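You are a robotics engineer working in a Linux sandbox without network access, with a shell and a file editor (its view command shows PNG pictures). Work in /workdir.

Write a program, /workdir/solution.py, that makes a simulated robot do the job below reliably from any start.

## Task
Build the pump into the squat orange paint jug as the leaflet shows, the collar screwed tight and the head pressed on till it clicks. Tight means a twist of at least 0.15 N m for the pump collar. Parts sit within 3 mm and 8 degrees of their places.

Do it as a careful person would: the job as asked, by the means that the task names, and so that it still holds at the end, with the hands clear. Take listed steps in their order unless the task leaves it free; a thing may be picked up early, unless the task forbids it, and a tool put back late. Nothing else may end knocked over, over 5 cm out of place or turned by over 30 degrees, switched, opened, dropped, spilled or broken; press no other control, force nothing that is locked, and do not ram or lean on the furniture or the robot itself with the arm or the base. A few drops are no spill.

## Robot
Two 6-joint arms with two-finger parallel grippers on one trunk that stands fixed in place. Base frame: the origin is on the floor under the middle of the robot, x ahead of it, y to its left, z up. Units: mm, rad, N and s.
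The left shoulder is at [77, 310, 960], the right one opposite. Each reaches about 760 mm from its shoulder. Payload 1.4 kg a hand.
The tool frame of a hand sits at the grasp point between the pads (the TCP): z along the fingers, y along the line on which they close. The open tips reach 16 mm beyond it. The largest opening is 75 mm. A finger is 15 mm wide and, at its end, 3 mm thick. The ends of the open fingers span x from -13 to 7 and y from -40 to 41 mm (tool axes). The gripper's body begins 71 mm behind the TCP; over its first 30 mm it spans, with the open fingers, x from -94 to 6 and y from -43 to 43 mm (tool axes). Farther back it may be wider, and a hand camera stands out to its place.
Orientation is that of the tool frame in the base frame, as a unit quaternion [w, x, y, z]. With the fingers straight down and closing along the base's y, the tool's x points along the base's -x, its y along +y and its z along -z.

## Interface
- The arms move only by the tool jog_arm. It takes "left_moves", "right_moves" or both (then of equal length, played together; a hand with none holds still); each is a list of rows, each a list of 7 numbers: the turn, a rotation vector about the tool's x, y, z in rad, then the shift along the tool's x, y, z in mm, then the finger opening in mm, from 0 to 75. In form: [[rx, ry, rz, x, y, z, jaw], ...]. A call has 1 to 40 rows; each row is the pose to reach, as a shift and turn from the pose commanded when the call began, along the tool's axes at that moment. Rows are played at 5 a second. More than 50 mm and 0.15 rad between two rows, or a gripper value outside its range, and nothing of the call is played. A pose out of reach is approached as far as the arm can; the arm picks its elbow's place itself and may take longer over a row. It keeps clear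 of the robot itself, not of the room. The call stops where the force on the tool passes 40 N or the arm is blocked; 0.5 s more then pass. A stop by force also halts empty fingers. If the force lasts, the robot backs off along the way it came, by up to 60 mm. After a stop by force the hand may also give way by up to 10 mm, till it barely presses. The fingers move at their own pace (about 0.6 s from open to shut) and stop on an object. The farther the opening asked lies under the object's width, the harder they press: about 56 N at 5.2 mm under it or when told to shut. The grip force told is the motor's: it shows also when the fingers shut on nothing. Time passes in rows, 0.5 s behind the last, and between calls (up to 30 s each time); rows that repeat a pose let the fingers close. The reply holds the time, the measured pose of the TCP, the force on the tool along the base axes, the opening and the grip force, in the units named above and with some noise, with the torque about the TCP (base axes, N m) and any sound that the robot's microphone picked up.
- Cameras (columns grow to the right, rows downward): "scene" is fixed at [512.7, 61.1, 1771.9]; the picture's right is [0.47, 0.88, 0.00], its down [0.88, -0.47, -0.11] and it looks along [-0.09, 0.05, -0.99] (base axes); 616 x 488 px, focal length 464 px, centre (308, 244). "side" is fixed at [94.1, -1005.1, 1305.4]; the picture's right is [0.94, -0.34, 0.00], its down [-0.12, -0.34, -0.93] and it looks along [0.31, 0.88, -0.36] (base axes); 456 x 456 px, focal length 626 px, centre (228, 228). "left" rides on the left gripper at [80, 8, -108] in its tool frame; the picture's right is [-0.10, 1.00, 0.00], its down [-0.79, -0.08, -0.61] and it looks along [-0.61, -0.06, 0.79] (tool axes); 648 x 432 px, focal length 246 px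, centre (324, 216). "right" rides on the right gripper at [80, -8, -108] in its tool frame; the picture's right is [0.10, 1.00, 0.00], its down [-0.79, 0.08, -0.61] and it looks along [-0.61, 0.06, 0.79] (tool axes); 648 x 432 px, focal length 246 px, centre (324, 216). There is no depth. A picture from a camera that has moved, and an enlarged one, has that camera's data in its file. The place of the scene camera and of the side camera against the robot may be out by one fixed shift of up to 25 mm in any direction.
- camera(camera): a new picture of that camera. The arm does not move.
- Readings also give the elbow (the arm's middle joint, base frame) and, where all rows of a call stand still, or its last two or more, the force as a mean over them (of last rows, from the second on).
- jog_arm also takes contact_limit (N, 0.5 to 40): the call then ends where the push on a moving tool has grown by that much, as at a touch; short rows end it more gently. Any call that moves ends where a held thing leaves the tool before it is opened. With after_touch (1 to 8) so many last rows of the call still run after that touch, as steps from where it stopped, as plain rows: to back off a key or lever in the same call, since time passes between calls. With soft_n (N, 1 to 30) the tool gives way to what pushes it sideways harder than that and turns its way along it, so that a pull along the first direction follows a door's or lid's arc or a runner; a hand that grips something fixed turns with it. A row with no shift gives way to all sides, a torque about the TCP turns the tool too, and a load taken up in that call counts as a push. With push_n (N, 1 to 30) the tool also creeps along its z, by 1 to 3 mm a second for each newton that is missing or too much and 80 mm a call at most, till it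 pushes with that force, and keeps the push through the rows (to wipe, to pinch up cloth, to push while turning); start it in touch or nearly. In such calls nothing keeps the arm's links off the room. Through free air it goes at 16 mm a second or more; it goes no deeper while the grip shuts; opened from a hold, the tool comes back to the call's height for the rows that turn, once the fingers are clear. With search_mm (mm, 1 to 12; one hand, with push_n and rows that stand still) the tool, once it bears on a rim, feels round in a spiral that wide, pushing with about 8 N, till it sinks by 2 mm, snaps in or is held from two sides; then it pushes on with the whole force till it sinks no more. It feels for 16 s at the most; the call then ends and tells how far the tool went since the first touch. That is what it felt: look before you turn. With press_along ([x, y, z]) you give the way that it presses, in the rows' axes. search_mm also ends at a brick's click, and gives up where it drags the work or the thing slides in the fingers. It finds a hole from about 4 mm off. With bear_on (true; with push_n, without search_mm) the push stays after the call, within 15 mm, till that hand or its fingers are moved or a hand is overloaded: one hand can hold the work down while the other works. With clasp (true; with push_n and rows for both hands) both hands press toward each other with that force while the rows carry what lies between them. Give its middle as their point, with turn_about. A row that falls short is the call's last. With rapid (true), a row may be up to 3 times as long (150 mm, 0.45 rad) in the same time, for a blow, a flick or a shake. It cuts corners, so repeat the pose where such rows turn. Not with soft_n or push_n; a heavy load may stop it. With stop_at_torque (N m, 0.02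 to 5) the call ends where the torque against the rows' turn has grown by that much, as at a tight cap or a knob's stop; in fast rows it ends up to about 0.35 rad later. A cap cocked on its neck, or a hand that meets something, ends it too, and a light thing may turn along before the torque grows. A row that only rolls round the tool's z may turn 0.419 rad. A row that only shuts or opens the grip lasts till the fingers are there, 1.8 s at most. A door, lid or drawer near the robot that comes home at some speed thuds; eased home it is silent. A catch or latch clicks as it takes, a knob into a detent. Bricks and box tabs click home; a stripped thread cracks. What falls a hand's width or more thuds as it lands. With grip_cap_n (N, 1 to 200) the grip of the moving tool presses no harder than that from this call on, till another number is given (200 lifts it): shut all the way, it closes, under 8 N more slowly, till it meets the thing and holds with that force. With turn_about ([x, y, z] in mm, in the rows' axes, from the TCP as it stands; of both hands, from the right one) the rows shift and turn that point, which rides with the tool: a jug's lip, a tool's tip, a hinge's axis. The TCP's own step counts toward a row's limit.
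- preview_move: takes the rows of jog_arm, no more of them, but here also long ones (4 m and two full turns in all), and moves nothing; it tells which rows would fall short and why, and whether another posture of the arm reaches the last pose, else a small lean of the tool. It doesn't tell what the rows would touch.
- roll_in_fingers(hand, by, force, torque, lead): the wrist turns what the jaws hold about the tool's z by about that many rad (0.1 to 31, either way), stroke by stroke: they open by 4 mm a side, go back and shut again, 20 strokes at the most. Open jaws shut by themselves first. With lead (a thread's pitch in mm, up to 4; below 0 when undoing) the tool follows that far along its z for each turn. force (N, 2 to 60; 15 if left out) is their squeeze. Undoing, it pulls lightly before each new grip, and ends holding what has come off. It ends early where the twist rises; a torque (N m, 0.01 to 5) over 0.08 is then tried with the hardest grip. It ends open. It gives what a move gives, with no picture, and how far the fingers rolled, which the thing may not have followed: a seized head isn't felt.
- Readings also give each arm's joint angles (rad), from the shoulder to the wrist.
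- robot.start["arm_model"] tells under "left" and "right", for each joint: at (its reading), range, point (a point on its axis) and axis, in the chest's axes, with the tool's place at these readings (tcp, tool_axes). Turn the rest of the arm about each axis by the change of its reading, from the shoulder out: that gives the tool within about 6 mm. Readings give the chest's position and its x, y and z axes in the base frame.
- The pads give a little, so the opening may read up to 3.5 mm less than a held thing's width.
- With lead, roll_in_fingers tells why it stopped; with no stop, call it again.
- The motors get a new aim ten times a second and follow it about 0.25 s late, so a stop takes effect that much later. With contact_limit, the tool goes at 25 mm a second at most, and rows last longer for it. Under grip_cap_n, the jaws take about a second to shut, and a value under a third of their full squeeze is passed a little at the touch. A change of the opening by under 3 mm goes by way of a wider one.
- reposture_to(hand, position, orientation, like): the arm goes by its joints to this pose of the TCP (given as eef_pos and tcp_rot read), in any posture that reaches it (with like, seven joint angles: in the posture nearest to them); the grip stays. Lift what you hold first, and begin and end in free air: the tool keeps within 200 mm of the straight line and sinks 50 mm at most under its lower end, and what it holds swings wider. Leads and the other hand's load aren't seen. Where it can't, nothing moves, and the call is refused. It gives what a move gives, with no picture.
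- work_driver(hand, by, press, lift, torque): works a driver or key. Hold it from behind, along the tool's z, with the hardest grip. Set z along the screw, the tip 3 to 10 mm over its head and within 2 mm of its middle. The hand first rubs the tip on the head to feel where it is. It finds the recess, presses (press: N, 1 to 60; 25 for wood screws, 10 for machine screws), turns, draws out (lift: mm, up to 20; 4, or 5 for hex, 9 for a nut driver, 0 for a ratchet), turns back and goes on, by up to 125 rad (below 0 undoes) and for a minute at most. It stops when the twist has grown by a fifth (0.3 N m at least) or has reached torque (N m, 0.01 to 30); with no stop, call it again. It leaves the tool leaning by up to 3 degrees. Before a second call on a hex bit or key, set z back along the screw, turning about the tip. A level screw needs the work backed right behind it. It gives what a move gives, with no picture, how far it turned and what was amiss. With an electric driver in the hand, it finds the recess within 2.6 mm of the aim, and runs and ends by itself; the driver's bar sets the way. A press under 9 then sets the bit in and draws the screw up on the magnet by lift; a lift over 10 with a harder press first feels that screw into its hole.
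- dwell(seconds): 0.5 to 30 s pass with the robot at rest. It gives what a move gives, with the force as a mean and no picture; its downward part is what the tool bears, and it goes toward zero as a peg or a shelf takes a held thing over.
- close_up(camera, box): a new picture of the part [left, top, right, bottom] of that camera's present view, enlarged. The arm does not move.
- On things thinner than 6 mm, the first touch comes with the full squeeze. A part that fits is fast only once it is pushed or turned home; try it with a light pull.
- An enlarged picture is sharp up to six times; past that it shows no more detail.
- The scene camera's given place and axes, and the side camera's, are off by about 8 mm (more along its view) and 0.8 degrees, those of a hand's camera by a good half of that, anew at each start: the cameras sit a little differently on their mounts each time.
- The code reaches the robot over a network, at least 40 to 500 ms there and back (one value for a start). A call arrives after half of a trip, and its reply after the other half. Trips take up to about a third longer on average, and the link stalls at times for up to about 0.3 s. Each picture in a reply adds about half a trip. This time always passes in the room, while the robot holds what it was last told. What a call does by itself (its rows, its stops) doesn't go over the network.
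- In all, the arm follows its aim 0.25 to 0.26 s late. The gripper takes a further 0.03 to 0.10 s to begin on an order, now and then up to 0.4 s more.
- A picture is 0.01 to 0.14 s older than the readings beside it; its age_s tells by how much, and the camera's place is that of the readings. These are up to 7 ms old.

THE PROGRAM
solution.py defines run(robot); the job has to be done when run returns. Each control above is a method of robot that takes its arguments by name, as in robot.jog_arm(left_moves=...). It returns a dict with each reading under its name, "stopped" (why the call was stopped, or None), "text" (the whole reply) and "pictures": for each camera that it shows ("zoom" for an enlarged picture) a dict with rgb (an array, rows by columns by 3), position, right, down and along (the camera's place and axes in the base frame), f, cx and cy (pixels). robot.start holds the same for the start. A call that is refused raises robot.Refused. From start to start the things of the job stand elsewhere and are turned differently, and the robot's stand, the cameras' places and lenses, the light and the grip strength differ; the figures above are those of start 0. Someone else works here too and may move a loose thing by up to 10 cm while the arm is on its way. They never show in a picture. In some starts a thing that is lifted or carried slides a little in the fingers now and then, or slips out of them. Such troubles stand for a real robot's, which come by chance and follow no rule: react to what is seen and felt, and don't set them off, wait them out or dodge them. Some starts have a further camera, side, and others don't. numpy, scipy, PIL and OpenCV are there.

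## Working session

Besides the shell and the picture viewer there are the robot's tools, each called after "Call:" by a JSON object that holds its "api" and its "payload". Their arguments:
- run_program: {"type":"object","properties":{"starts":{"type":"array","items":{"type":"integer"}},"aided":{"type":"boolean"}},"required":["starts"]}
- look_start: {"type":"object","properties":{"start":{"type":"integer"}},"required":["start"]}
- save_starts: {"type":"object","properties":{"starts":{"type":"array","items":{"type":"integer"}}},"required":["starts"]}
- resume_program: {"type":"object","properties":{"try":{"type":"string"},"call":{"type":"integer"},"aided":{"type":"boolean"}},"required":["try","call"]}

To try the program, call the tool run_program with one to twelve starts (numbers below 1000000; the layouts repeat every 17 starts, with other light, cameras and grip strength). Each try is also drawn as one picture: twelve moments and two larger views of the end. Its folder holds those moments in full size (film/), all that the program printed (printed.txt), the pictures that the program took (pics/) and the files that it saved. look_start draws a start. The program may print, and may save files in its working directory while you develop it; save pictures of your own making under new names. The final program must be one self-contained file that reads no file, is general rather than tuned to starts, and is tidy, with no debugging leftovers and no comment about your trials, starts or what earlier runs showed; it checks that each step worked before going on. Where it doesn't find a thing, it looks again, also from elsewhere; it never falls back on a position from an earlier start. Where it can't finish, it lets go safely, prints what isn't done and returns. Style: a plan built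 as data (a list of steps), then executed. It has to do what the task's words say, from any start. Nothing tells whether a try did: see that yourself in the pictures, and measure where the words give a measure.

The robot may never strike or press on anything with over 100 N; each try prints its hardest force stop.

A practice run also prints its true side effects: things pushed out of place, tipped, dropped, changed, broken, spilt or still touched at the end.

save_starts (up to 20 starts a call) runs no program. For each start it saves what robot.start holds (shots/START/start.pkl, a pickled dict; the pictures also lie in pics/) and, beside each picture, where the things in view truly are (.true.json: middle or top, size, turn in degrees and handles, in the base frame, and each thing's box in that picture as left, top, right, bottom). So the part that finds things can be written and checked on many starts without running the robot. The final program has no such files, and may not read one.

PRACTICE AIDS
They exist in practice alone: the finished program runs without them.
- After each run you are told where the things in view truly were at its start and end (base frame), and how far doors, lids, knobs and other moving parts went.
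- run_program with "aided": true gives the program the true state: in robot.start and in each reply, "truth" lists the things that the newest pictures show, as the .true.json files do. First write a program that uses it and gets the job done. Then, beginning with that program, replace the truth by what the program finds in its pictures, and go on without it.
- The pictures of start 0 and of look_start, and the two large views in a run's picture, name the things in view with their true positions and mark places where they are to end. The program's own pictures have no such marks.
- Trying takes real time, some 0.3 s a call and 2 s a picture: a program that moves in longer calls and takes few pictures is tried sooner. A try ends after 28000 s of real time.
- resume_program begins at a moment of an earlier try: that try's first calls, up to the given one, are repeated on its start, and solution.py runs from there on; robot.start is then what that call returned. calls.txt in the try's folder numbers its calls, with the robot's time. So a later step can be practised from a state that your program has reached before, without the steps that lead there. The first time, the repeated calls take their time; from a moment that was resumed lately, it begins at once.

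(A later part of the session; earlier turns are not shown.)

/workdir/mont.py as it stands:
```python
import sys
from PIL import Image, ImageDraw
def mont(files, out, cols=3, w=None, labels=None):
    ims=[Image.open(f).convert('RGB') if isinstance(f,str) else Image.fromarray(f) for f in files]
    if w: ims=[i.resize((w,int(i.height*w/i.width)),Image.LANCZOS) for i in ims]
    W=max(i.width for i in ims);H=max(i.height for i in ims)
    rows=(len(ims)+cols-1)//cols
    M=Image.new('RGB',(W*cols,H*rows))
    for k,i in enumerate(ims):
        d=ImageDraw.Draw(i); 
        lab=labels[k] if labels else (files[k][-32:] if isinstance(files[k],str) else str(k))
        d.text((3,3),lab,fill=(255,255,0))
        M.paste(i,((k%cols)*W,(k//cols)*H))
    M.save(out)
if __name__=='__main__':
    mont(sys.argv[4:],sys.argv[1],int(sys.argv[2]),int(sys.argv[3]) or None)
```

View /workdir/v/a.png

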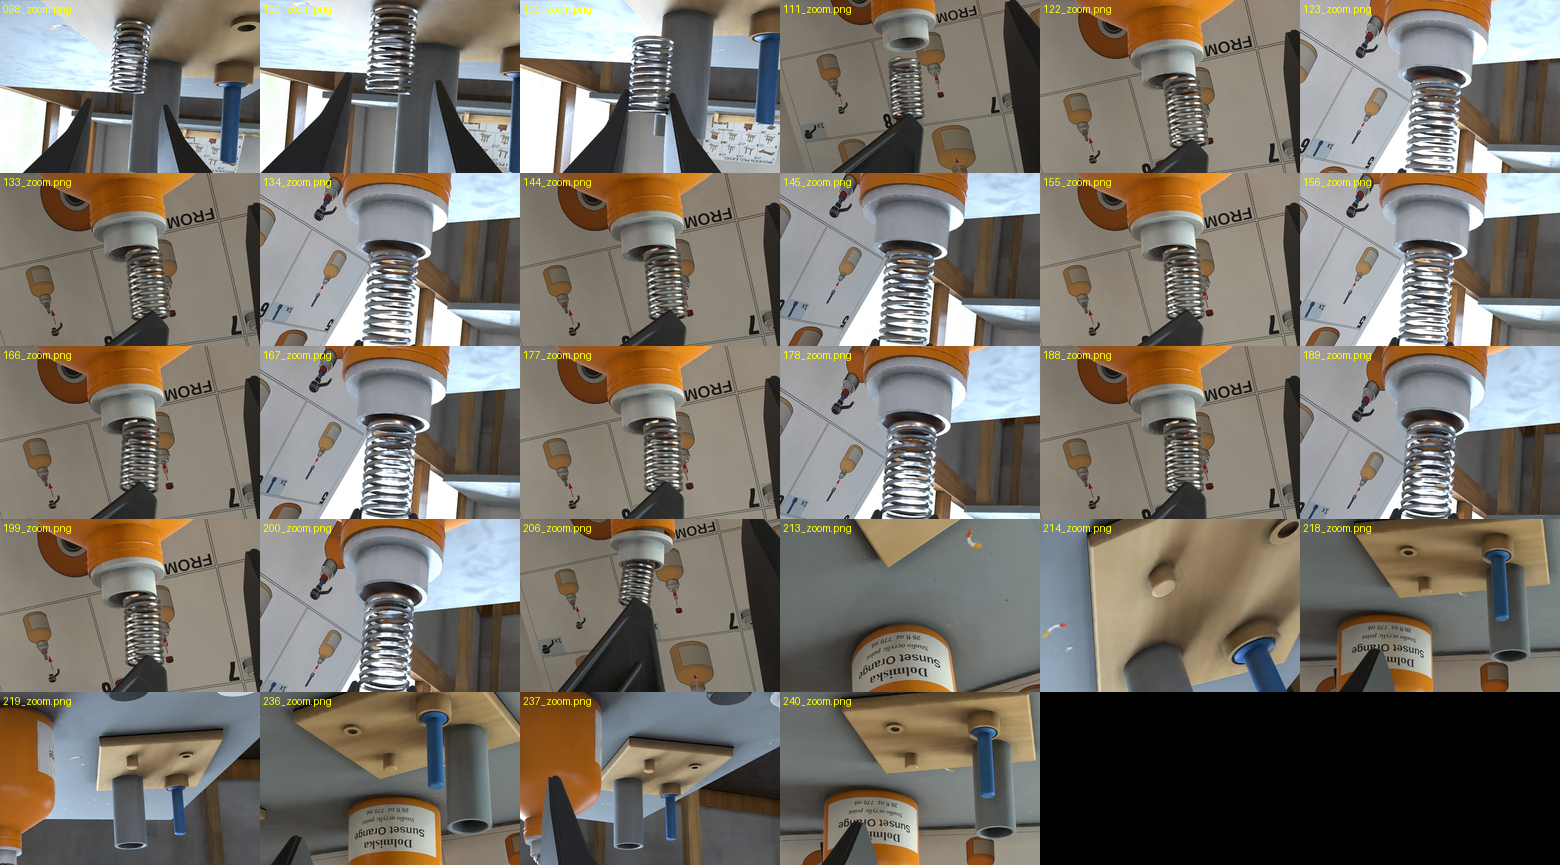

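```bash
cd /workdir; cat replay.py; cat dev.py; cat stub.py; sed -n 70,182p runs/063_start914213/calls.txt | awk '{printf "%s %s %s | ", $1,$2,$4} END {print ""}'
```

```text
from dev import *
from mont import mont
import glob
class Dummy:
    Refused=Exception
    def __init__(s,n): s.start=pickle.load(open('/workdir/shots/%d/start.pkl'%(n%17),'rb'))
_J=None
def load(path,after=False):
    global _J
    d=pickle.load(open(path,'rb'))
    if _J is None: _J=Job(Dummy(0))
    J=_J; fr=J.belief.frames; st,cov=d['after' if after else 'copy']
    J.belief.restore(([(T,None if p is None else fr[p],sh,r or (T,np.array([.6,.6,.2,.5,.5,0]),None)) for (T,p,sh),r in zip(st,d.get('rests',[None]*len(st)))],cov))
    for a in J.arms:
        a.held=next((t for t in J.things.values() if t.parent is a.tool),None)
    cam=next(f for f in fr if f.name==d['cam'])
    v=View(cam,dict(rgb=cv2.imdecode(d['jpg'],1),f=d['f'],cx=d['centre'][0]+.5,cy=d['centre'][1]+.5))
    return J,v,d
def rep_str(rep): return ' '.join('%s:%d/%.2f'%(k.name.replace(' finger','F'),n,sh) for k,(n,sh) in rep.items() if n>5)
def section(v,frame,rr,z0,z1,k=10):
    W=frame.world(); e=apply(inv(W),v.camera.point()); side=unit(np.cross(UP,e))
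    R,Z=np.meshgrid(np.arange(-rr,rr,1/k),np.arange(z1,z0,-1/k)); P=apply(W,R[...,None]*side+Z[...,None]*UP)
    px=v.project(P)[0].astype(np.float32); im=np.clip(cv2.remap(v.rgb,px[...,0],px[...,1],cv2.INTER_CUBIC)*1.2,0,255).astype(np.uint8)
    for z in range(int(np.ceil(z0)),int(z1)+1):
        y=int(round((z1-z)*k)); cv2.line(im,(0,y),(14 if z%5==0 else 5,y),(255,0,0),1)
        if z%10==0: cv2.putText(im,str(z),(16,y+4),0,.4,(255,0,0))
    for s in frame.solids:
        if isinstance(s,Lathe) and np.allclose(s.T,np.eye(4)):
            for r,z in s.rz:
                for sg in(1,-1): cv2.circle(im,(int(round((rr+sg*r)*k)),int(round((z1-z)*k))),2,(0,255,0),-1)
    return im
# development wrapper: logging, overlays, truth
import sys,pickle,time,os,traceback
sys.path.insert(0,'/workdir')
import pump
from pump import *
from PIL import Image
np.set_printoptions(precision=1,suppress=True,linewidth=170)
def tilt_of(T): return np.arccos(np.clip(T[2,2],-1,1))
_take=Arm.take
def take(s,reply): _take(s,reply); s.force=np.array(reply[s.side+'_contact_force'])
Arm.take=take
LOG=None
def log(*a):
    global LOG
    if LOG is None: LOG=open('dev.log','w')
    print(*a,file=LOG,flush=True)
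def say(*a): log(*a); print(*a)
def overlay(B,view,frames):
    im=np.clip(view.rgb*1.2,0,255).astype(np.uint8).copy()
    s=B.match(view,frames,1.0)
    if s is not None:
        _,met=B.weigh(s,np.zeros(len(s['owner'])),1.0)
        for (u,v),m in zip(s['pixels'],met):
            cv2.circle(im,(int(round(u)),int(round(v))),1,(0,255,0) if m>.4 else (255,0,255),-1)
    return im
def short(n): return n.split()[-1]
class Spy:
    def __init__(s,r): s.r=r; s.start=r.start; s.Refused=r.Refused; s.n=0; s.truth={}; s.note(r.start); s.t=0
    def note(s,rep):
        for t in rep.get('truth') or []: s.truth[short(t['name'])]=t
    def __getattr__(s,k):
        f=getattr(s.r,k)
        def g(**kw):
            rep=f(**kw); s.n+=1; s.note(rep); s.last=rep; s.t=rep.get('t',s.t)
            keys=('t:','left_','right_','chest','left joints','right joints')
            extra=[l for l in rep['text'].split('\n') if l and not l.startswith(keys)]
            if k not in('camera','close_up') and (extra or rep['stopped']): log('  #%d EVENT'%s.n,k,extra)
            return rep
        return g
class Dev(Job):
    npic=0; verbose=False
    def __init__(s,robot): s.seen={}; super().__init__(Spy(robot))
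    def drive(s,arm,postures,**o):
        goal=arm.forward(postures[-1]); p0=arm.tool.point(); r=super().drive(arm,postures,**o)
        log('  #%d drive'%s.robot.n,arm.side[0],len(postures),'asked',goal[:3,3]-p0,'err',arm.tool.point()-goal[:3,3],'F',arm.force,'w',arm.width,'q3 %.1f'%arm.q[2])
        return r
    def bear(s,arm,tools,pushes,*a,**o):
        goal=tools[-1]; p0=arm.tool.point(); r=super().bear(arm,tools,pushes,*a,**o)
        log('  #%d bear'%s.robot.n,arm.side[0],len(tools),'push %.0f'%np.max(pushes),'asked',goal[:3,3]-p0,'err',arm.tool.point()-goal[:3,3],'F',arm.force,'T10',arm.torque*10,'w',arm.width)
        return r
    def jaws(s,arm,opening,**o):
        super().jaws(arm,opening,**o); log('  #%d jaws'%s.robot.n,arm.side[0],opening,'->',arm.width,'F',arm.force,'grip',s.robot.last[arm.side+'_grip_force'])
    def slip(s,arm,step):
        q=arm.q; super().slip(arm,step)
        if arm.held: s.lowest=min(getattr(s,'lowest',1e9),s.height_in_jug(arm.held))
        if s.verbose: log('     slip',step*1e3,'got',(arm.q-q)*1e3,'c,h',arm.friction.mean[:12]*1e3)
    def settle(s,arm,goal,level=1.0,height=2.0,point=PAD,**k):
        n=s.robot.n; m=apply(arm.tool.world(),point)-apply(goal,point); r=super().settle(arm,goal,level,height,point,**k)
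        log('  #%d settle'%s.robot.n,arm.side[0],r,'calls',s.robot.n-n,'from',m,'left',apply(arm.tool.world(),point)-apply(goal,point),'tol %.1f'%level,height); return r
    def pack(s):
        fr=s.belief.frames; c=s.belief.copy()
        return [(T,fr.index(p) if p else None,sh) for T,p,sh,_ in c[0]],c[1].astype(np.float64)
    def take_in(s,view):
        t=time.process_time(); before=[x.tool.world() for x in s.arms]; c=s.pack(); hb=[x.held.T if x.held else None for x in s.arms]
        rep=super().take_in(view); s.check_truth()
        frames=[f for f in s.belief.frames if f.present() and f.solids]
        name='p%03d'%s.npic; s.npic+=1
        Image.fromarray(overlay(s.belief,view,frames)).save(name+'.jpg',quality=85)
        ok,png=cv2.imencode('.jpg',view.rgb.astype(np.uint8),[cv2.IMWRITE_JPEG_QUALITY,97,cv2.IMWRITE_JPEG_SAMPLING_FACTOR,cv2.IMWRITE_JPEG_SAMPLING_FACTOR_444])
        pickle.dump(dict(rests=[f.rest for f in s.belief.frames],jpg=png,f=view.f,centre=view.centre,cam=view.camera.name,copy=c,after=s.pack(),truth=dict(s.robot.truth)),open(name+'.pkl','wb'))
        held=['held %s'%(twist_of(inv(pose(PAD))@x.held.T@inv(b)@pose(PAD))*[1,1,1,57,57,57]) for x,b in zip(s.arms,hb) if x.held]
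        log(name,'#%d'%s.robot.n,view.camera.name,'f%d'%view.f,'%.1fs'%(time.process_time()-t),'dtool',*[(x.tool.world()[:3,3]-b[:3,3]) for x,b in zip(s.arms,before) if x.side==view.camera.name],*held,' '.join('%s:%d/%.2f'%(k.name.replace(' finger','F'),n,sh) for k,(n,sh) in rep.items() if n>5))
        return rep
    def spot(s,thing,tones):
        r=super().spot(thing,tones); log('SPOT',thing.name,tones.view.camera.name,r,thing.point(),'yaw %.0f'%np.degrees(yaw_of(thing.world())),s.robot.truth.get(thing.name,{}).get('centre')); return r
    def find_label(s,arm):
        if s.other(arm).jaw==0: log('PULL Tz %.2f slip 0'%s.other(arm).torque[2])
        r=super().find_label(arm); log('LABEL %.1f'%np.degrees(r),'sd %.2f'%np.degrees(s.belief.cover[s.label.slot,s.label.slot][5,5]**.5),s.robot.truth.get('jug',{}).get('yaw')); return r
    def choose_grip(s,part):
        arm,grip=super().choose_grip(part); T=s.things[part.name].world()@grip
        log('GRIP',part.name,arm.side,'lean %.0f yaw %.0f'%(np.degrees(np.arccos(-grip[2,2])),np.degrees(np.arctan2(T[1,2],T[0,2])))); return arm,grip
    def choose_stroke(s,part,angle):
        arm,grip,a=super().choose_stroke(part,angle); T=s.things[part.name].world()@grip
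        log('STROKE',part.name,arm.side,'lean %.0f yaw %.0f asked %.0f gets %.0f'%(np.degrees(np.arccos(-grip[2,2])),np.degrees(np.arctan2(T[1,2],T[0,2])),np.degrees(angle),np.degrees(a))); return arm,grip,a
    def dip(s,arm,depth):
        if not arm.held: log('FREE DIP',depth); return super().dip(arm,depth)
        p=arm.held.point(); q=arm.q; z=s.height_in_jug(arm.held); super().dip(arm,depth)
        log('  #%d DIP'%s.robot.n,arm.held.name,'%.1f -%.1f -> %.1f'%(z,depth,s.height_in_jug(arm.held)),'moved',arm.held.point()-p,'dq',(arm.q-q)*1e3,'F',arm.force)
    def lift_off(s,arm,gate):
        log('CATCH',arm.held.name,gate.name,gate.own,'%.1f'%s.height_in_jug(arm.held)); super().lift_off(arm,gate)
    def line_up(s,part,arm,gate,spin):
        n=s.npic; s.lowest=1e3; super().line_up(part,arm,gate,spin); log('LOWEST',part.name,gate.own,'%.1f'%min(s.lowest-s.level(gate),20)); log('LINED',part.name,gate.own,'pics',s.npic-n,'off',(arm.held.point(gate.own)-s.mouth(gate)).round(2),'tilt %.1f'%np.degrees(tilt_of(arm.held.world())))
    def recover(s,e): say('TROUBLE call',s.robot.n,'pic',s.npic,repr(e)[:200]); super().recover(e)
    def check_truth(s):
        for k,t in s.robot.truth.items():
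            c=np.array(t.get('centre',[0,0,0]),float); o=s.seen.get(k)
            if o is not None and np.linalg.norm(c-o)>12 and not (k in s.things and s.things[k].parent in [a.tool for a in s.arms]): log('  TRUTH moved',k,o,'->',c,'tilt',t.get('tilt'))
            s.seen[k]=c
    def state(s,name):
        th=s.things[name]; M=inv(s.things['jug'].world())@th.world(); t=s.robot.truth.get(name,{})
        log('STATE',name,'world',th.point(),'in jug',M[:3,3],'tilt %.1f yaw %.0f'%(np.degrees(tilt_of(M)),np.degrees(yaw_of(th.world()))),'truth',t.get('centre'),t.get('tilt'),t.get('foot_top_z'),t.get('yaw'),'jug',s.robot.truth.get('jug',{}).get('centre'),s.robot.truth.get('jug',{}).get('yaw'))
    def save(s,tag):
        r=s.robot; s.robot=None; pickle.dump((s,r.n,r.start),open('state_%s.pkl'%tag,'wb')); s.robot=r; log('SAVED',tag,'at call',r.n)
    @staticmethod
    def load(path,robot):
        s,n,start=pickle.load(open('/workdir/runs/'+path,'rb')); s.robot=Spy(robot); s.robot.n=n; s.robot.start=start; s.robot.note(start); s.robot.note(robot.start); s.npic=0
        for f in s.things.values(): f.solids=list(SHAPES[f.name])
        if not hasattr(s,'missing'):
            s.missing=[]
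            for f in s.belief.frames: f.rest=(f.T,np.array([.6,.6,.2,.5,.5,0]),None)
            for n,p in PARTS.items():
                f=s.things[n]
                if f.parent is s.jug: f.rest=(upright(0,0,p.seat if n!='collar' else f.T[2,3],yaw_of(f.T)),f.rest[1],pose(UP*(NECK_TOP-p.seat)))
        return s
def go(J,first=0,last=99):
    t0=time.time()
    for k,(title,step,*args) in list(enumerate(PLAN))[first:last+1]:
        log('=====',k,title)
        e=J.attempt(step,*args)
        if e:
            say('GAVE UP at',title,repr(e))
            J.give_up(); return
        if args: J.state(args[0].name)
        J.save(str(k)); log('DONE',k,'call',J.robot.n,'t',J.robot.t,'real %.0f'%(time.time()-t0))
    say('finished: calls',J.robot.n,'t',J.robot.t,'real %.0f'%(time.time()-t0))
def _spout(s):
    b=np.degrees(yaw_of(s.things['head'].world())); r=Job.find_spout(s)
    say('SPOUT %.1f -> %.1f sd %.2f label %.1f'%(b,np.degrees(r),np.degrees(s.belief.turn_doubt(s.things['head'])),np.degrees(yaw_of(s.label.world()))),'off',(s.things['head'].point(14)-s.jug.point())[:2]); return r
Dev.find_spout=_spout
import sys; sys.path.insert(0,'/workdir')
from dev import *
def run(robot):
    J=Dev(robot); go(J)
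70 120.4 jog_arm | 71 123.0 jog_arm | 72 123.0 close_up | 73 123.4 close_up | 74 130.1 jog_arm | 75 134.6 jog_arm | 76 134.6 camera | 77 137.9 jog_arm | 78 138.0 close_up | 79 141.3 jog_arm | 80 141.4 close_up | 81 143.9 jog_arm | 82 146.0 jog_arm | 83 149.0 jog_arm | 84 149.1 close_up | 85 154.7 jog_arm | 86 154.8 camera | 87 161.3 jog_arm | 88 161.4 camera | 89 161.8 close_up | 90 164.1 jog_arm | 91 165.5 jog_arm | 92 166.9 jog_arm | 93 168.3 jog_arm | 94 169.7 jog_arm | 95 171.1 jog_arm | 96 172.4 jog_arm | 97 173.8 jog_arm | 98 173.9 close_up | 99 174.2 close_up | 100 175.8 jog_arm | 101 177.2 jog_arm | 102 178.6 jog_arm | 103 180.0 jog_arm | 104 181.4 jog_arm | 105 182.8 jog_arm | 106 184.2 jog_arm | 107 185.6 jog_arm | 108 185.7 close_up | 109 186.1 close_up | 110 187.7 jog_arm | 111 189.1 jog_arm | 112 190.5 jog_arm | 113 191.9 jog_arm | 114 193.3 jog_arm | 115 194.7 jog_arm | 116 196.0 jog_arm | 117 197.4 jog_arm | 118 197.5 close_up | 119 198.6 close_up | 120 200.2 jog_arm | 121 201.6 jog_arm | 122 203.0 jog_arm | 123 204.4 jog_arm | 124 205.8 jog_arm | 125 207.1 jog_arm | 126 208.5 jog_arm | 127 209.9 jog_arm | 128 210.0 close_up | 129 211.0 close_up | 130 212.7 jog_arm | 131 214.0 jog_arm | 132 215.4 jog_arm | 133 216.8 jog_arm | 134 218.2 jog_arm | 135 219.6 jog_arm | 136 221.0 jog_arm | 137 222.3 jog_arm | 138 222.4 close_up | 139 222.8 close_up | 140 225.0 jog_arm | 141 226.4 jog_arm | 142 227.8 jog_arm | 143 229.1 jog_arm | 144 230.5 jog_arm | 145 231.9 jog_arm | 146 233.3 jog_arm | 147 234.7 jog_arm | 148 234.8 close_up | 149 235.1 close_up | 150 237.2 jog_arm | 151 238.6 jog_arm | 152 239.9 jog_arm | 153 241.3 jog_arm | 154 242.7 jog_arm | 155 244.1 jog_arm | 156 245.5 jog_arm | 157 246.9 jog_arm | 158 247.0 close_up | 159 247.4 close_up | 160 249.0 jog_arm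 | 161 250.4 jog_arm | 162 251.8 jog_arm | 163 253.2 jog_arm | 164 254.6 jog_arm | 165 255.9 jog_arm | 166 257.3 jog_arm | 167 258.8 jog_arm | 168 258.9 close_up | 169 259.2 close_up | 170 261.5 jog_arm | 171 263.4 jog_arm | 172 263.5 camera | 173 265.9 jog_arm | 174 265.9 camera | 175 266.3 close_up | 176 269.1 jog_arm | 177 271.1 jog_arm | 178 273.7 jog_arm | 179 275.1 jog_arm | 180 276.3 jog_arm | 181 276.4 close_up | 182 276.7 close_up | 
```

```bash
cd /workdir; cat src/d_arm.py src/e_shop.py
```

```text
# ---------------------------------------------------------------- an arm

class Friction:
    """How far the joints come to rest behind their aims, learned on the way.

    The unknowns are a centre and a half width for each joint, and the shift and turn by which the commanded pose
    differs from the program's account of it.
    """

    JUMP = np.array([2.3, 7.0, 5.0, 6.5, 3.5, 3.5]) / 1000
    HALF = np.array([2.2, 13.0, 5.0, 7.0, 5.0, 5.0]) / 1000

    def __init__(self):
        self.mean = np.r_[np.zeros(6), self.HALF, np.zeros(6)]
        self.cover = np.diag(np.r_[0.5 * self.JUMP, 0.5 * self.JUMP, np.zeros(6)] ** 2)
        self.stuck = np.zeros(6)
        self.origin = np.zeros(3)

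    def restart(self, origin, shift, turn):
        self.origin, self.mean[12:], self.cover[12:, :], self.cover[:, 12:] = origin, 0, 0, 0
        self.cover[12:, 12:] = np.diag(np.repeat([shift, turn], 3) ** 2)

    def rates(self, way, kinematics):
        T, J, _ = kinematics
        lever = np.eye(6)
        lever[:3, 3:] = np.cross(T[:3, 3] - self.origin, np.eye(3))
        return np.c_[np.eye(6), np.diag(way), np.linalg.solve(J, lever)]

    def lead(self, way, kinematics):
        return self.rates(way, kinematics) @ self.mean

    def drift(self, travel):
        """Friction and sag change with the posture."""
        keep = np.r_[np.full(12, np.exp(-0.4 * travel - 0.004)), np.ones(6)]
        usual = np.r_[np.zeros(6), self.HALF, self.mean[12:]]
        self.mean = usual + keep * (self.mean - usual)
        fresh = np.r_[0.5 * self.JUMP, 0.4 * self.JUMP, np.zeros(6)] ** 2 * (1 - keep ** 2)
        self.cover = self.cover * np.outer(keep, keep) + np.diag(fresh + np.r_[[0] * 12, [0.1 * travel] * 3, [0] * 3])

    def learn(self, way, lead, kinematics):
        """way is zero for the joints that did not slide."""
        rates = self.rates(way, kinematics)[way != 0]
        miss = lead[way != 0] - rates @ self.mean
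        spread = rates @ self.cover @ rates.T + np.diag((0.35 * self.JUMP[way != 0]) ** 2)
        spread += np.diag(np.maximum(miss ** 2 / 6 - np.diag(spread), 0))
        gain = self.cover @ rates.T @ np.linalg.inv(spread)
        self.mean = self.mean + gain @ miss
        self.cover = self.cover - gain @ spread @ gain.T


class Arm:
    """Kinematics, the believed error of the readings, and moves that lead each joint by its friction."""

    JOINTS = [0, 1, 3, 4, 5, 6]
    OFFSETS = 0.025
    STIFFNESS = np.array([80.0, 80.0, 80.0, 10.0, 10.0, 10.0])
    EASY = np.array([0.0, 0.6, 1.3, 0.7, np.pi / 2, 0.0])

    def __init__(self, robot, side, belief):
        self.side, self.sign, self.belief = side, 1 if side == "left" else -1, belief
        model = robot.start["arm_model"][side]
        chest = pose(robot.start["chest position"], squared(np.transpose(robot.start["chest axes"])))
        self.zero, self.range = np.array(model["at"])[self.JOINTS], np.array(model["range"])[self.JOINTS]
        self.points = apply(chest, np.array(model["point"])[self.JOINTS])
        self.axes = unit(np.array(model["axis"])[self.JOINTS]) @ chest[:3, :3].T
        self.home = chest @ pose(model["tcp"], squared(np.transpose(model["tool_axes"])))
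        self.screws = np.zeros((6, 4, 4))
        for screw, axis, point in zip(self.screws, self.axes, self.points):
            screw[:3, :3], screw[:3, 3] = np.cross(np.eye(3), axis), np.cross(point, axis)
        self.friction = Friction()
        self.jaw = 75.0
        self.held, self.hold_width = None, 0.0
        self.read = belief.add(side + " reading", None, np.eye(4))
        self.tool = belief.add(side + " hand", self.read, np.eye(4), PALM, [0] * 6)
        self.camera = belief.add(side, self.tool, camera_mount(self.sign), sigma=[2.5, 2.5, 5.5, 0.35, 0.35, 0.35])
        self.fingers = [belief.add(side + " finger", self.tool, np.eye(4), finger(sign)) for sign in (1, -1)]
        self.q = None
        self.take(robot.start)
        self.doubt(np.full(6, self.OFFSETS))
        self.aim = self.q
        self.friction.restart(self.read.point(), 1.5, 0.007)

    def kinematics(self, q):
        """The tool's pose, its shift and turn with each joint (base axes) and the joints' places, for any postures."""
        angles = np.asarray(q) - self.zero
        T = np.broadcast_to(np.eye(4), angles.shape[:-1] + (4, 4))
        axes, points = [], []
        for k, screw in enumerate(self.screws):
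            axes.append(T[..., :3, :3] @ self.axes[k])
            points.append(T[..., :3, :3] @ self.points[k] + T[..., :3, 3])
            angle = angles[..., k, None, None]
            T = T @ (np.eye(4) + np.sin(angle) * screw + (1 - np.cos(angle)) * screw @ screw)
        T = T @ self.home
        axes, points = np.stack(axes, -2), np.stack(points, -2)
        return T, np.concatenate([np.cross(axes, T[..., None, :3, 3] - points), axes], -1).swapaxes(-1, -2), points

    def forward(self, q):
        return self.kinematics(q)[0]

    def solve(self, poses, seed=None):
        """Postures for many poses, and how far each keeps from the joints' limits (below zero: out of reach)."""
        poses = np.reshape(poses, (-1, 4, 4))
        q = np.tile(self.EASY if seed is None else seed, (len(poses), 1))
        if seed is None:
            q[:, 0] = self.bearing(poses[:, :3, 3]) * self.axes[0, 2]
        scale = np.array([1, 1, 1, 200, 200, 200])
        for _ in range(25):
            T, J, _ = self.kinematics(q)
            turn = Rotation.from_matrix(poses[:, :3, :3] @ T[:, :3, :3].swapaxes(1, 2)).as_rotvec()
            miss, J = np.c_[poses[:, :3, 3] - T[:, :3, 3], turn] * scale, J * scale[:, None]
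            if np.abs(miss).max() < 0.002:
                break
            step = np.linalg.solve(J.swapaxes(1, 2) @ J + 20 * np.eye(6), J.swapaxes(1, 2) @ miss[..., None])[..., 0]
            q = q + step / np.maximum(np.abs(step).max(1, keepdims=True) / 0.4, 1)
            q = np.clip(q, self.range[:, 0] - 0.2, self.range[:, 1] + 0.2)
        margin = np.minimum(q - self.range[:, 0], self.range[:, 1] - q) - [0, 0, 0.3, 0, 0.15, 0]
        return q, np.where(np.abs(miss).max(1) < 0.3, margin.min(1), -1.0)

    def bearing(self, points):
        away = np.asarray(points) - self.points[0]
        return np.arctan2(away[..., 1], away[..., 0])

    def own_rates(self, q):
        """How the tool shifts and turns with each joint, along its own axes."""
        T, J, _ = self.kinematics(q)
        return np.kron(np.eye(2), T[:3, :3].T) @ J

    def doubt(self, joint_sigmas):
        rates = self.own_rates(self.q) * joint_sigmas
        self.belief.cover[self.tool.slot, self.tool.slot] += rates @ rates.T

    def posture(self):
        """The posture that the arm is believed truly to have."""
        return self.solve(self.tool.world(), self.q)[0][0]

    def offsets(self):
        return self.posture() - self.q

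    def spheres(self, postures, opening=None):
        """Centres, for each posture, and radii of spheres that cover the arm, its hand and its load."""
        hand = hand_spheres(max(self.width, self.jaw) if opening is None else opening)
        if self.held is not None:
            skin = apply(self.held.T, np.concatenate([solid.skin() for solid in self.held.solids]))
            hand = np.r_[hand, np.c_[skin, np.ones(len(skin))]]
        tools, _, joints = self.kinematics(np.reshape(postures, (-1, 6)))
        links = np.concatenate([np.linspace(joints[:, k], joints[:, k + 1], 6, axis=1) for k in (1, 2)], 1)
        centres = hand[:, :3] @ tools[:, :3, :3].swapaxes(1, 2) + tools[:, None, :3, 3]
        return np.concatenate([centres, links], 1), np.r_[hand[:, 3], np.full(links.shape[1], 60.0)]

    def take(self, reply):
        """Takes in new readings. The hand's error is carried along as an error of the joints."""
        before = self.q
        w, x, y, z = reply[self.side + "_tcp_rot"]
        self.read.T = pose(reply[self.side + "_eef_pos"], Rotation.from_quat([x, y, z, w]).as_matrix())
        self.angles = np.array(reply[self.side + "_joint angles"])[self.JOINTS]
        self.q = self.solve(self.read.T, self.angles)[0][0]
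        self.width = reply[self.side + "_gripper_width"]
        self.torque = np.array(reply[self.side + "_torque"])
        for frame, sign in zip(self.fingers, (1, -1)):
            frame.T = pose((0, sign * self.width / 2, 0))
        if before is not None:
            was = self.own_rates(before)
            blame = was.T @ np.linalg.inv(was @ was.T + np.diag(np.repeat([1.5, 0.003], 3) / self.OFFSETS) ** 2)
            change = np.eye(6) + (self.own_rates(self.q) - was) @ blame
            self.tool.T = nudge(change @ twist_of(self.tool.T))
            self.belief.carry(self.tool, change)
            travel = np.abs(self.q - before)
            self.doubt(np.minimum(0.5 * travel, 0.002) + 0.01 * np.minimum(travel + travel[1:4].max(), 1.2))

    def paced(self, aims):
        """The aims, with more between them where a step would be too long for a row."""
        aims = np.r_[[self.aim], aims]
        shifts, turns = strides(self.forward(aims))
        counts = np.maximum(shifts / 42, turns / 0.125).astype(int) + 1
        return np.concatenate([np.linspace(a, b, count + 1)[1:] for a, b, count in zip(aims, aims[1:], counts)])

    def rows(self, aims):
        """Rows for jog_arm that lead the commanded pose through the given joint aims."""
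        steps = inv(self.forward(self.aim)) @ self.forward(np.asarray(aims))
        return [[*map(float, rotvec(T)), *map(float, T[:3, 3]), float(self.jaw)] for T in steps]

    def learn(self, way):
        """Learns from where the joints that slid came to rest, and mends the account of the commanded pose."""
        friction = self.friction
        friction.learn(way, self.aim - self.q, self.kinematics(self.q))
        error = pose(friction.origin) @ nudge(-friction.mean[12:]) @ pose(-friction.origin)
        self.aim = self.solve(error @ self.forward(self.aim), self.aim)[0][0]
        friction.mean[12:] = 0

    def limited(self, aims):
        return np.clip(aims, self.range[:, 0] + 0.005, self.range[:, 1] - 0.005)

    def led(self, posture, way):
        """The aim that leaves the joints at a posture when they slide the given way."""
        return posture + self.friction.lead(way, self.kinematics(posture))

    def point_rates(self, q, point):
        """How a point of the hand shifts, and the hand turns, with each joint (base axes)."""
        T, J, _ = self.kinematics(q)
        return np.r_[J[:3] + np.cross(J[3:].T, T[:3, :3] @ point).T, J[3:]]

    def strain(self, q, push):
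        """How far the aims must lie beyond the joints for a push (N) down at the pads."""
        return self.point_rates(q, PAD)[2] * -push / 1000 / self.STIFFNESS

    def aims_along(self, postures):
        """Joint aims that bring the readings through the postures, and the way each joint slides at the end."""
        steps = np.diff(np.r_[[self.q], postures], axis=0)
        aims, way = [], np.zeros(6)
        for k, posture in enumerate(postures):
            ahead = steps[k:k + 4].sum(0)
            way = np.where(np.abs(ahead) > 0.25 * Friction.JUMP, np.sign(ahead), way)
            if k == 0:
                aims.append(self.led(self.q, 0.8 * way))
            aims.append(self.led(posture, way))
        run = (np.abs(steps) * np.cumprod((steps * way > 0)[::-1], axis=0)[::-1]).sum(0)
        return self.limited(aims), way * (run > Friction.JUMP)

    def best_slip(self, miss, point, tolerances):
        """Joints move in jumps. Returns the joint steps that are likely to leave the least of a small miss."""
        J, miss = self.point_rates(self.q, point) / tolerances[:, None], miss / tolerances
        best = (np.inf, None)
        for used in (np.arange(1, 64)[:, None] >> np.arange(6)) % 2:
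            A = J * used
            step = np.linalg.solve(A.T @ A + 1e2 * np.eye(6), A.T @ miss)
            step = np.sign(step) * np.maximum(np.abs(step), Friction.JUMP) * used
            cost = ((miss - J @ step) ** 2).sum() + ((0.4 * Friction.JUMP * A) ** 2).sum()
            if cost < best[0]:
                best = (cost, step)
        return best[1]
# ---------------------------------------------------------------- the robot at its table

class Trouble(Exception):
    """A step did not go as planned."""


class Lost(Trouble):
    """Things are not where they were believed to be."""

    def __init__(self, things):
        super().__init__("it has lost the " + " and the ".join(thing.name for thing in things))
        self.things = things


def raised(T, height):
    return pose(UP * height) @ T


def eased(length):
    """Shares of a way that is so many strides long, in steps that grow at its start and shrink toward its end."""
    count = int(length + 3.5)
    k = np.arange(count)
    steps = np.minimum(np.minimum((k + 1) / 2, 0.7 ** (4 - count + k).clip(0)), 1)
    return np.cumsum(steps) / steps.sum()


def between(A, B, stride):
    """Poses on the straight way from A to B, without A."""
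    shift, spin = B[:3, 3] - A[:3, 3], rotvec(inv(A) @ B)
    shares = eased(max(np.linalg.norm(shift) / stride, np.linalg.norm(spin) / 0.07))
    return np.array([pose(A[:3, 3] + shift * s, A[:3, :3] @ rot(spin * s)) for s in shares])


def misfits(report, things, least=0.62, samples=14):
    return [thing for thing in things if thing in report and report[thing][0] >= samples and report[thing][1] < least]


def merit(report, subjects):
    counts, shares = np.transpose(list(report.values()))
    weights = np.sqrt(counts) * [1 + (frame in subjects) for frame in report] + 1e-9
    return weights @ shares / weights.sum()


class Workshop:
    """Moving and looking, with the belief kept up to date."""

    def __init__(self, robot):
        self.robot = robot
        self.belief = Belief()
        self.arms = [Arm(robot, side, self.belief) for side in ("left", "right")]
        self.table = self.belief.add("table", None, pose(UP * TABLE), sigma=[0, 0, 2, 0, 0, 0])
        self.things = {name: self.belief.add(name, self.table, np.eye(4), solids, [0] * 6)
                       for name, solids in SHAPES.items()}
        for thing in self.things.values():
            thing.shown = False
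        for name in HOLDERS:
            self.shelve(name)
        self.jug, self.label = self.things["jug"], self.things["label"]
        seen = robot.start["pictures"]["scene"]
        axes = squared(np.transpose([seen["right"], seen["down"], seen["along"]]))
        self.scene = self.belief.add("scene", None, pose(seen["position"], axes), sigma=[14, 14, 16, 0.7, 0.7, 0.7])
        self.heard = ""
        self.homes = {}
        self.missing = []
        self.clicked = False
        for arm in self.arms:
            view = View(arm.camera, robot.start["pictures"][arm.side])
            self.belief.refine(view, arm.fingers, self.belief.seek(view, arm.fingers))

    def shelve(self, name):
        holder, T, play = HOLDERS[name]
        self.belief.place(self.things[name], self.things[holder], T, play)

    def other(self, arm):
        return self.arms[arm is self.arms[0]]

    def present(self):
        return [thing for thing in self.things.values() if thing.present()]

    def standing(self):
        return [thing for thing in self.present() if thing.parent is self.table]

    def family(self, thing):
        """The thing and all that it carries."""
        return [other for other in self.present() if thing in other.chain()]

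    def base_of(self, thing):
        """The lowest thing of a stack."""
        return thing if thing.parent not in self.things.values() else self.base_of(thing.parent)

    # ------------------------------------------------------------ room

    def room(self, arm, postures, opening=None, ignore=()):
        """For each posture, the least gap between the arm and the trunk, the table or its things, up to 40 mm."""
        centres, radii = arm.spheres(postures, opening)
        gaps = np.minimum(centres[..., 2] - self.table.point()[2], TRUNK.gap(centres)).clip(None, radii + 40)
        for thing in self.present():
            if thing in ignore or thing is arm.held:
                continue
            local = apply(inv(thing.world()), centres)
            for solid in thing.solids:
                near = np.linalg.norm(local - solid.centre, axis=-1) < solid.reach + gaps
                if near.any():
                    gaps[near] = np.minimum(gaps[near], solid.gap(local[near]))
        return (gaps - radii).min(1)

    def apart(self, arm, postures, other_postures=None):
        """For each posture, the gap to the other arm beyond the 25 mm that the arms keep between them."""
        other = self.other(arm)
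        centres, radii = arm.spheres(postures)
        others, other_radii = other.spheres(other.posture() if other_postures is None else other_postures)
        reach = radii[:, None] + np.tile(other_radii, len(others))
        return np.array([(cdist(c, others.reshape(-1, 3)) - reach).min() for c in centres]) - 25

    # ------------------------------------------------------------ moving

    def play(self, arm, aims, **options):
        """Commands the joint aims in turn. Returns why the arm stopped early, or None."""
        aims = arm.paced(aims)
        for first in range(0, len(aims), 40):
            before, part = arm.q, aims[first:first + 40]
            reply = self.robot.jog_arm(**{arm.side + "_moves": arm.rows(part)}, **options)
            for each in self.arms:
                each.take(reply)
            self.heard += "".join(line for line in reply["text"].splitlines() if line.startswith("heard"))
            travel = np.abs(arm.q - before).max()
            arm.aim = part[-1]
            arm.friction.drift(travel)
            stop = reply["stopped"] or ("out of reach" if "out of reach" in reply["text"] else None)
            if stop:
                arm.aim = arm.q
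                arm.friction.restart(arm.read.point(), *((1, 0.003) if reply["stopped"] else (15, 0.04)))
            if arm.held:
                self.unsettle(arm.held, min(0.3 + 3 * travel, 2))
            for each in self.arms:
                self.check_hold(each)
            if stop:
                return stop
        return None

    def check_hold(self, arm):
        thing = arm.held
        if thing and arm.width < 0.5 * arm.hold_width:
            arm.held = None
            self.belief.place(thing, self.table, inv(self.table.world()) @ thing.world(), [0] * 6)
            thing.shown = False
            raise Lost([thing])

    def bear(self, arm, tools, pushes):
        """Moves in touch with the work, pushing down (N) at the pads. Returns as play does."""
        postures = self.postures(arm, tools) - arm.offsets()
        aims, _ = arm.aims_along(postures)
        pushes = np.broadcast_to(pushes, len(postures))
        aims += [arm.strain(q, push) for q, push in zip([arm.q, *postures], [pushes[0], *pushes])]
        return self.play(arm, np.r_[aims, aims[-1:]])

    def drive(self, arm, postures):
        """Moves through free air along true postures. If the hand falls short, anything may have been pushed."""
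        aims, way = arm.aims_along(postures - arm.offsets())
        stop = self.play(arm, np.r_[aims, aims[-1:]])
        if stop or np.linalg.norm(arm.tool.point() - arm.forward(postures[-1])[:3, 3]) > 25:
            self.missing = self.standing()
            raise Trouble("the %s arm was stopped: %s" % (arm.side, stop or "it has met something"))
        arm.learn(way)

    def postures(self, arm, tools):
        postures, margins = arm.solve(tools, arm.q)
        if margins.min() < -0.1:
            raise Trouble("the way is out of the %s arm's reach" % arm.side)
        return postures

    def slide(self, arm, goal):
        """A straight move."""
        self.drive(arm, self.postures(arm, between(arm.tool.world(), goal, 6)))

    def settle(self, arm, goal, level=1.0, height=2.0, point=PAD, tries=8):
        """Brings a point of the hand to its place in the goal, within tolerances in mm. Returns whether it did."""
        tolerances = np.array([level, level, height, 0.02, 0.02, 0.03])
        far = 0
        for turn in range(tries + 1):
            now = arm.tool.world()
            miss = np.r_[apply(goal, point) - apply(now, point), rotvec(goal @ inv(now))]
            size = np.abs(miss / tolerances)
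            there = max(np.hypot(*size[:2]), size[2], size[3:].max() / 1.5) < 1 + 0.1 * max(turn - 3, 0)
            if there or turn == tries:
                return there
            if np.linalg.norm(miss[:3]) > 10 or np.linalg.norm(miss[3:]) > 0.06:
                far += 1
                if far > 2:
                    raise Trouble("the %s hand does not get to its place" % arm.side)
                self.slide(arm, goal)
            else:
                self.slip(arm, arm.best_slip(miss, point, tolerances))

    def slip(self, arm, step):
        friction, before, way = arm.friction, arm.q + arm.angles, np.sign(step)
        ready = arm.led(arm.q, way)
        aim = ready + step + way * friction.stuck * 0.4 * Friction.JUMP
        stop = self.play(arm, arm.limited([ready, (ready + aim) / 2, aim, aim]))
        if stop:
            raise Trouble("the %s arm was stopped: %s" % (arm.side, stop))
        gone = (arm.q + arm.angles - before) / 2
        slid = np.sign(gone) * (np.abs(gone) > 0.4 * Friction.JUMP + 0.0005)
        friction.stuck = np.where((slid == way) | (way == 0), 0, friction.stuck + 1)
        arm.learn(slid)

    def dip(self, arm, depth):
        """Moves the hand down or up by the shoulder alone, so that no other joint jerks it aside."""
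        step = -np.eye(6)[1] * depth / arm.point_rates(arm.q, PAD)[2, 1]
        shares = np.r_[0, eased(abs(depth) / 4), 1]
        self.play(arm, arm.limited(arm.led(arm.q, np.sign(step)) + shares[:, None] * step))

    def route(self, arm, goal, thrift):
        """A clear way to the goal as true postures: straight, or else by one or two places of more room.

        thrift, from 0 to 1, is how much of the usual room to spare may be given up.
        """
        start = arm.posture()
        (end,), (margin,) = arm.solve(goal)
        if margin < 0:
            raise Trouble("a place is out of the %s arm's reach" % arm.side)
        room = min(20 - 14 * thrift, self.room(arm, [start, end]).min() - 1)
        apart = min(10, self.apart(arm, [start, end]).min() - 1) - 12 * thrift

        def leg(a, b):
            length, turn = np.sum(strides(arm.forward(np.linspace(a, b, 9))), axis=1)
            postures = a + (b - a) * eased(max(length / 20, turn / 0.07, np.abs(b - a).max() / 0.09))[:, None]
            clear = self.room(arm, postures).min() >= room and self.apart(arm, postures).min() >= apart
            return postures if clear else None

        def havens(q):
            T = arm.forward(q)
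            inward = -rot(UP * arm.bearing(T[:3, 3]))[:, 0]
            shifts = [UP * up + inward * back for up, back in
                      ((0, 0), (50, 0), (60, 50), (120, 30), (0, 80), (130, 110), (200, 60), (60, 170), (220, 160))]
            postures, margins = arm.solve([pose(shift) @ T for shift in shifts], q)
            return [q] + list(postures[1:][margins[1:] > 0.03])

        outs = [(q, leg(start, q) if k else np.zeros((0, 6))) for k, q in enumerate(havens(start))]
        ins = [(q, leg(q, end) if k else np.zeros((0, 6))) for k, q in enumerate(havens(end))]
        pairs = [(a, b) for a in outs for b in ins if a[1] is not None and b[1] is not None]
        for (a, first), (b, last) in sorted(pairs, key=lambda pair: len(pair[0][1]) + len(pair[1][1])):
            middle = leg(a, b)
            if middle is not None:
                return np.concatenate([first, middle, last])
        return None

    def travel(self, arm, goal):
        for thrift in (0, 0.5, 1):
            postures = self.route(arm, goal, thrift)
            if postures is not None:
                return self.drive(arm, postures)
        raise Trouble("no clear way for the %s arm" % arm.side)

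    def jaws(self, arm, opening, **options):
        arm.jaw = float(np.clip(opening, 0, 75))
        self.play(arm, [arm.aim] * 2, **options)

    # ------------------------------------------------------------ looking

    def picture(self, camera, focus=None, radius=None):
        """A view through a camera, enlarged so that a ball round the focus fills it."""
        if focus is not None:
            whole = self.robot.start["pictures"][camera.name]
            size = np.array(whole["rgb"].shape[1::-1])
            local = apply(inv(camera.world()), focus)
            depth = max(local[2], 30)
            half = size / 2 * np.clip(2 * radius * whole["f"] / depth / size.min(), 1 / 6, 1)
            middle = np.clip(whole["f"] * local[:2] / depth + [whole["cx"], whole["cy"]], half, size - half)
            if half[0] < 0.45 * size[0]:
                window = [int(round(x)) for x in np.r_[middle - half, middle + half]]
                return View(camera, self.robot.close_up(camera=camera.name, box=window)["pictures"]["zoom"])
        return View(camera, self.robot.camera(camera=camera.name)["pictures"][camera.name])

    def loosen_hold(self, thing, sigma):
        """Allows for a held thing shifting and turning about the pads. The ball's turn neither shows nor matters."""
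        self.belief.loosen(thing, np.repeat([1, thing.name != "ball"], 3) * sigma, inv(thing.T) @ pose(PAD))

    def unsettle(self, thing, size):
        """Allows for a thing having shifted by about size mm, in the ways that it is free to."""
        base = self.base_of(thing)
        if base.parent is not self.table:
            return self.loosen_hold(base, size * np.array([1, 0.1, 1, 0.4, 2, 0.4]))
        self.belief.loosen(base, size * np.array([1, 1, 0, 0, 0, base.name in ("board", "block")]))
        if thing is not base:
            self.belief.jostle(thing, min(size / 2, 1))
            beyond_play = max(size - 2, 0) * np.array([0.2, 0.2, 0.5, 0.5, 0.5, thing.name == "head"])
            self.belief.loosen(thing, beyond_play, thing.rest[2])

    def take_in(self, view):
        """Returns for each thing how many samples of its outline were in sight and the share that met an edge.

        Held things are left out for the scene camera, from which the hand hides them.
        """
        for arm in self.arms:
            self.belief.loosen(arm.tool, [0.2, 0.2, 0.2, 0.06, 0.06, 0.06])
        frames = [thing for thing in self.present() if view.camera is not self.scene or self.table in thing.chain()]
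        frames += [each for arm in self.arms if arm.held in frames or arm.camera is view.camera for each in arm.fingers]
        guess = self.belief.seek(view, frames)
        if np.abs(guess.reshape(-1, 6)[:, 3:]).max() > 0.12:
            self.belief.shift(guess)
            guess = self.belief.seek(view, frames)
        report = self.belief.refine(view, frames, guess)
        for thing in self.standing():
            self.unsettle(thing, 1.0 if view.camera is self.scene else 0.1)
        return report

    def loads_in_hand(self):
        """Whether all that the hands hold is believed to lie at their pads."""
        return all(arm.held.solids[0].gap(apply(inv(arm.held.T) @ arm.fingers[0].T, PAD)) < 0.4 * arm.width
                   for arm in self.arms if arm.held)

    def fit(self, view, subjects, shifts=(0, 3, 10)):
        """Takes in a view, allowing for ever greater shifts of the hands and the things till they fit it well.

        A subject that still fits badly is then sought by itself, with all else staying as it was found. Unless it is
        held, it may be anywhere by now, so only a good fit is believed.
        """
        before, best, doubtful = self.belief.copy(), None, subjects
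        for size in shifts:
            self.belief.restore(before)
            for arm in self.arms:
                arm.doubt(np.full(6, 0.001 * size))
            for thing in doubtful:
                self.unsettle(thing, size)
            report = self.take_in(view)
            if best is None or self.loads_in_hand() and merit(report, subjects) > merit(best, subjects) + 0.03:
                best, after = report, self.belief.copy()
            if merit(best, subjects) > 0.85 and not misfits(best, subjects, 0.78):
                break
            doubtful = dict.fromkeys([*subjects, *misfits(best, self.present(), 0.78)])
        for thing in misfits(best, subjects, 0.78):
            self.belief.restore(after)
            self.unsettle(thing, shifts[-1])
            for _ in range(2):
                self.belief.shift(self.belief.seek(view, [thing]))
            report = self.take_in(view)
            believable = not misfits(report, [thing], 0.78) if self.table in thing.chain() else self.loads_in_hand()
            if believable and merit(report, subjects) > merit(best, subjects) + 0.03:
                best, after = report, self.belief.copy()
        astray = misfits(best, subjects, samples=30)
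        self.belief.restore(before if astray else after)
        if astray:
            raise Lost(astray)
        return best

    def look(self, arm, focus, radius, *subjects):
        return self.fit(self.picture(arm.camera, focus, radius), subjects)
```

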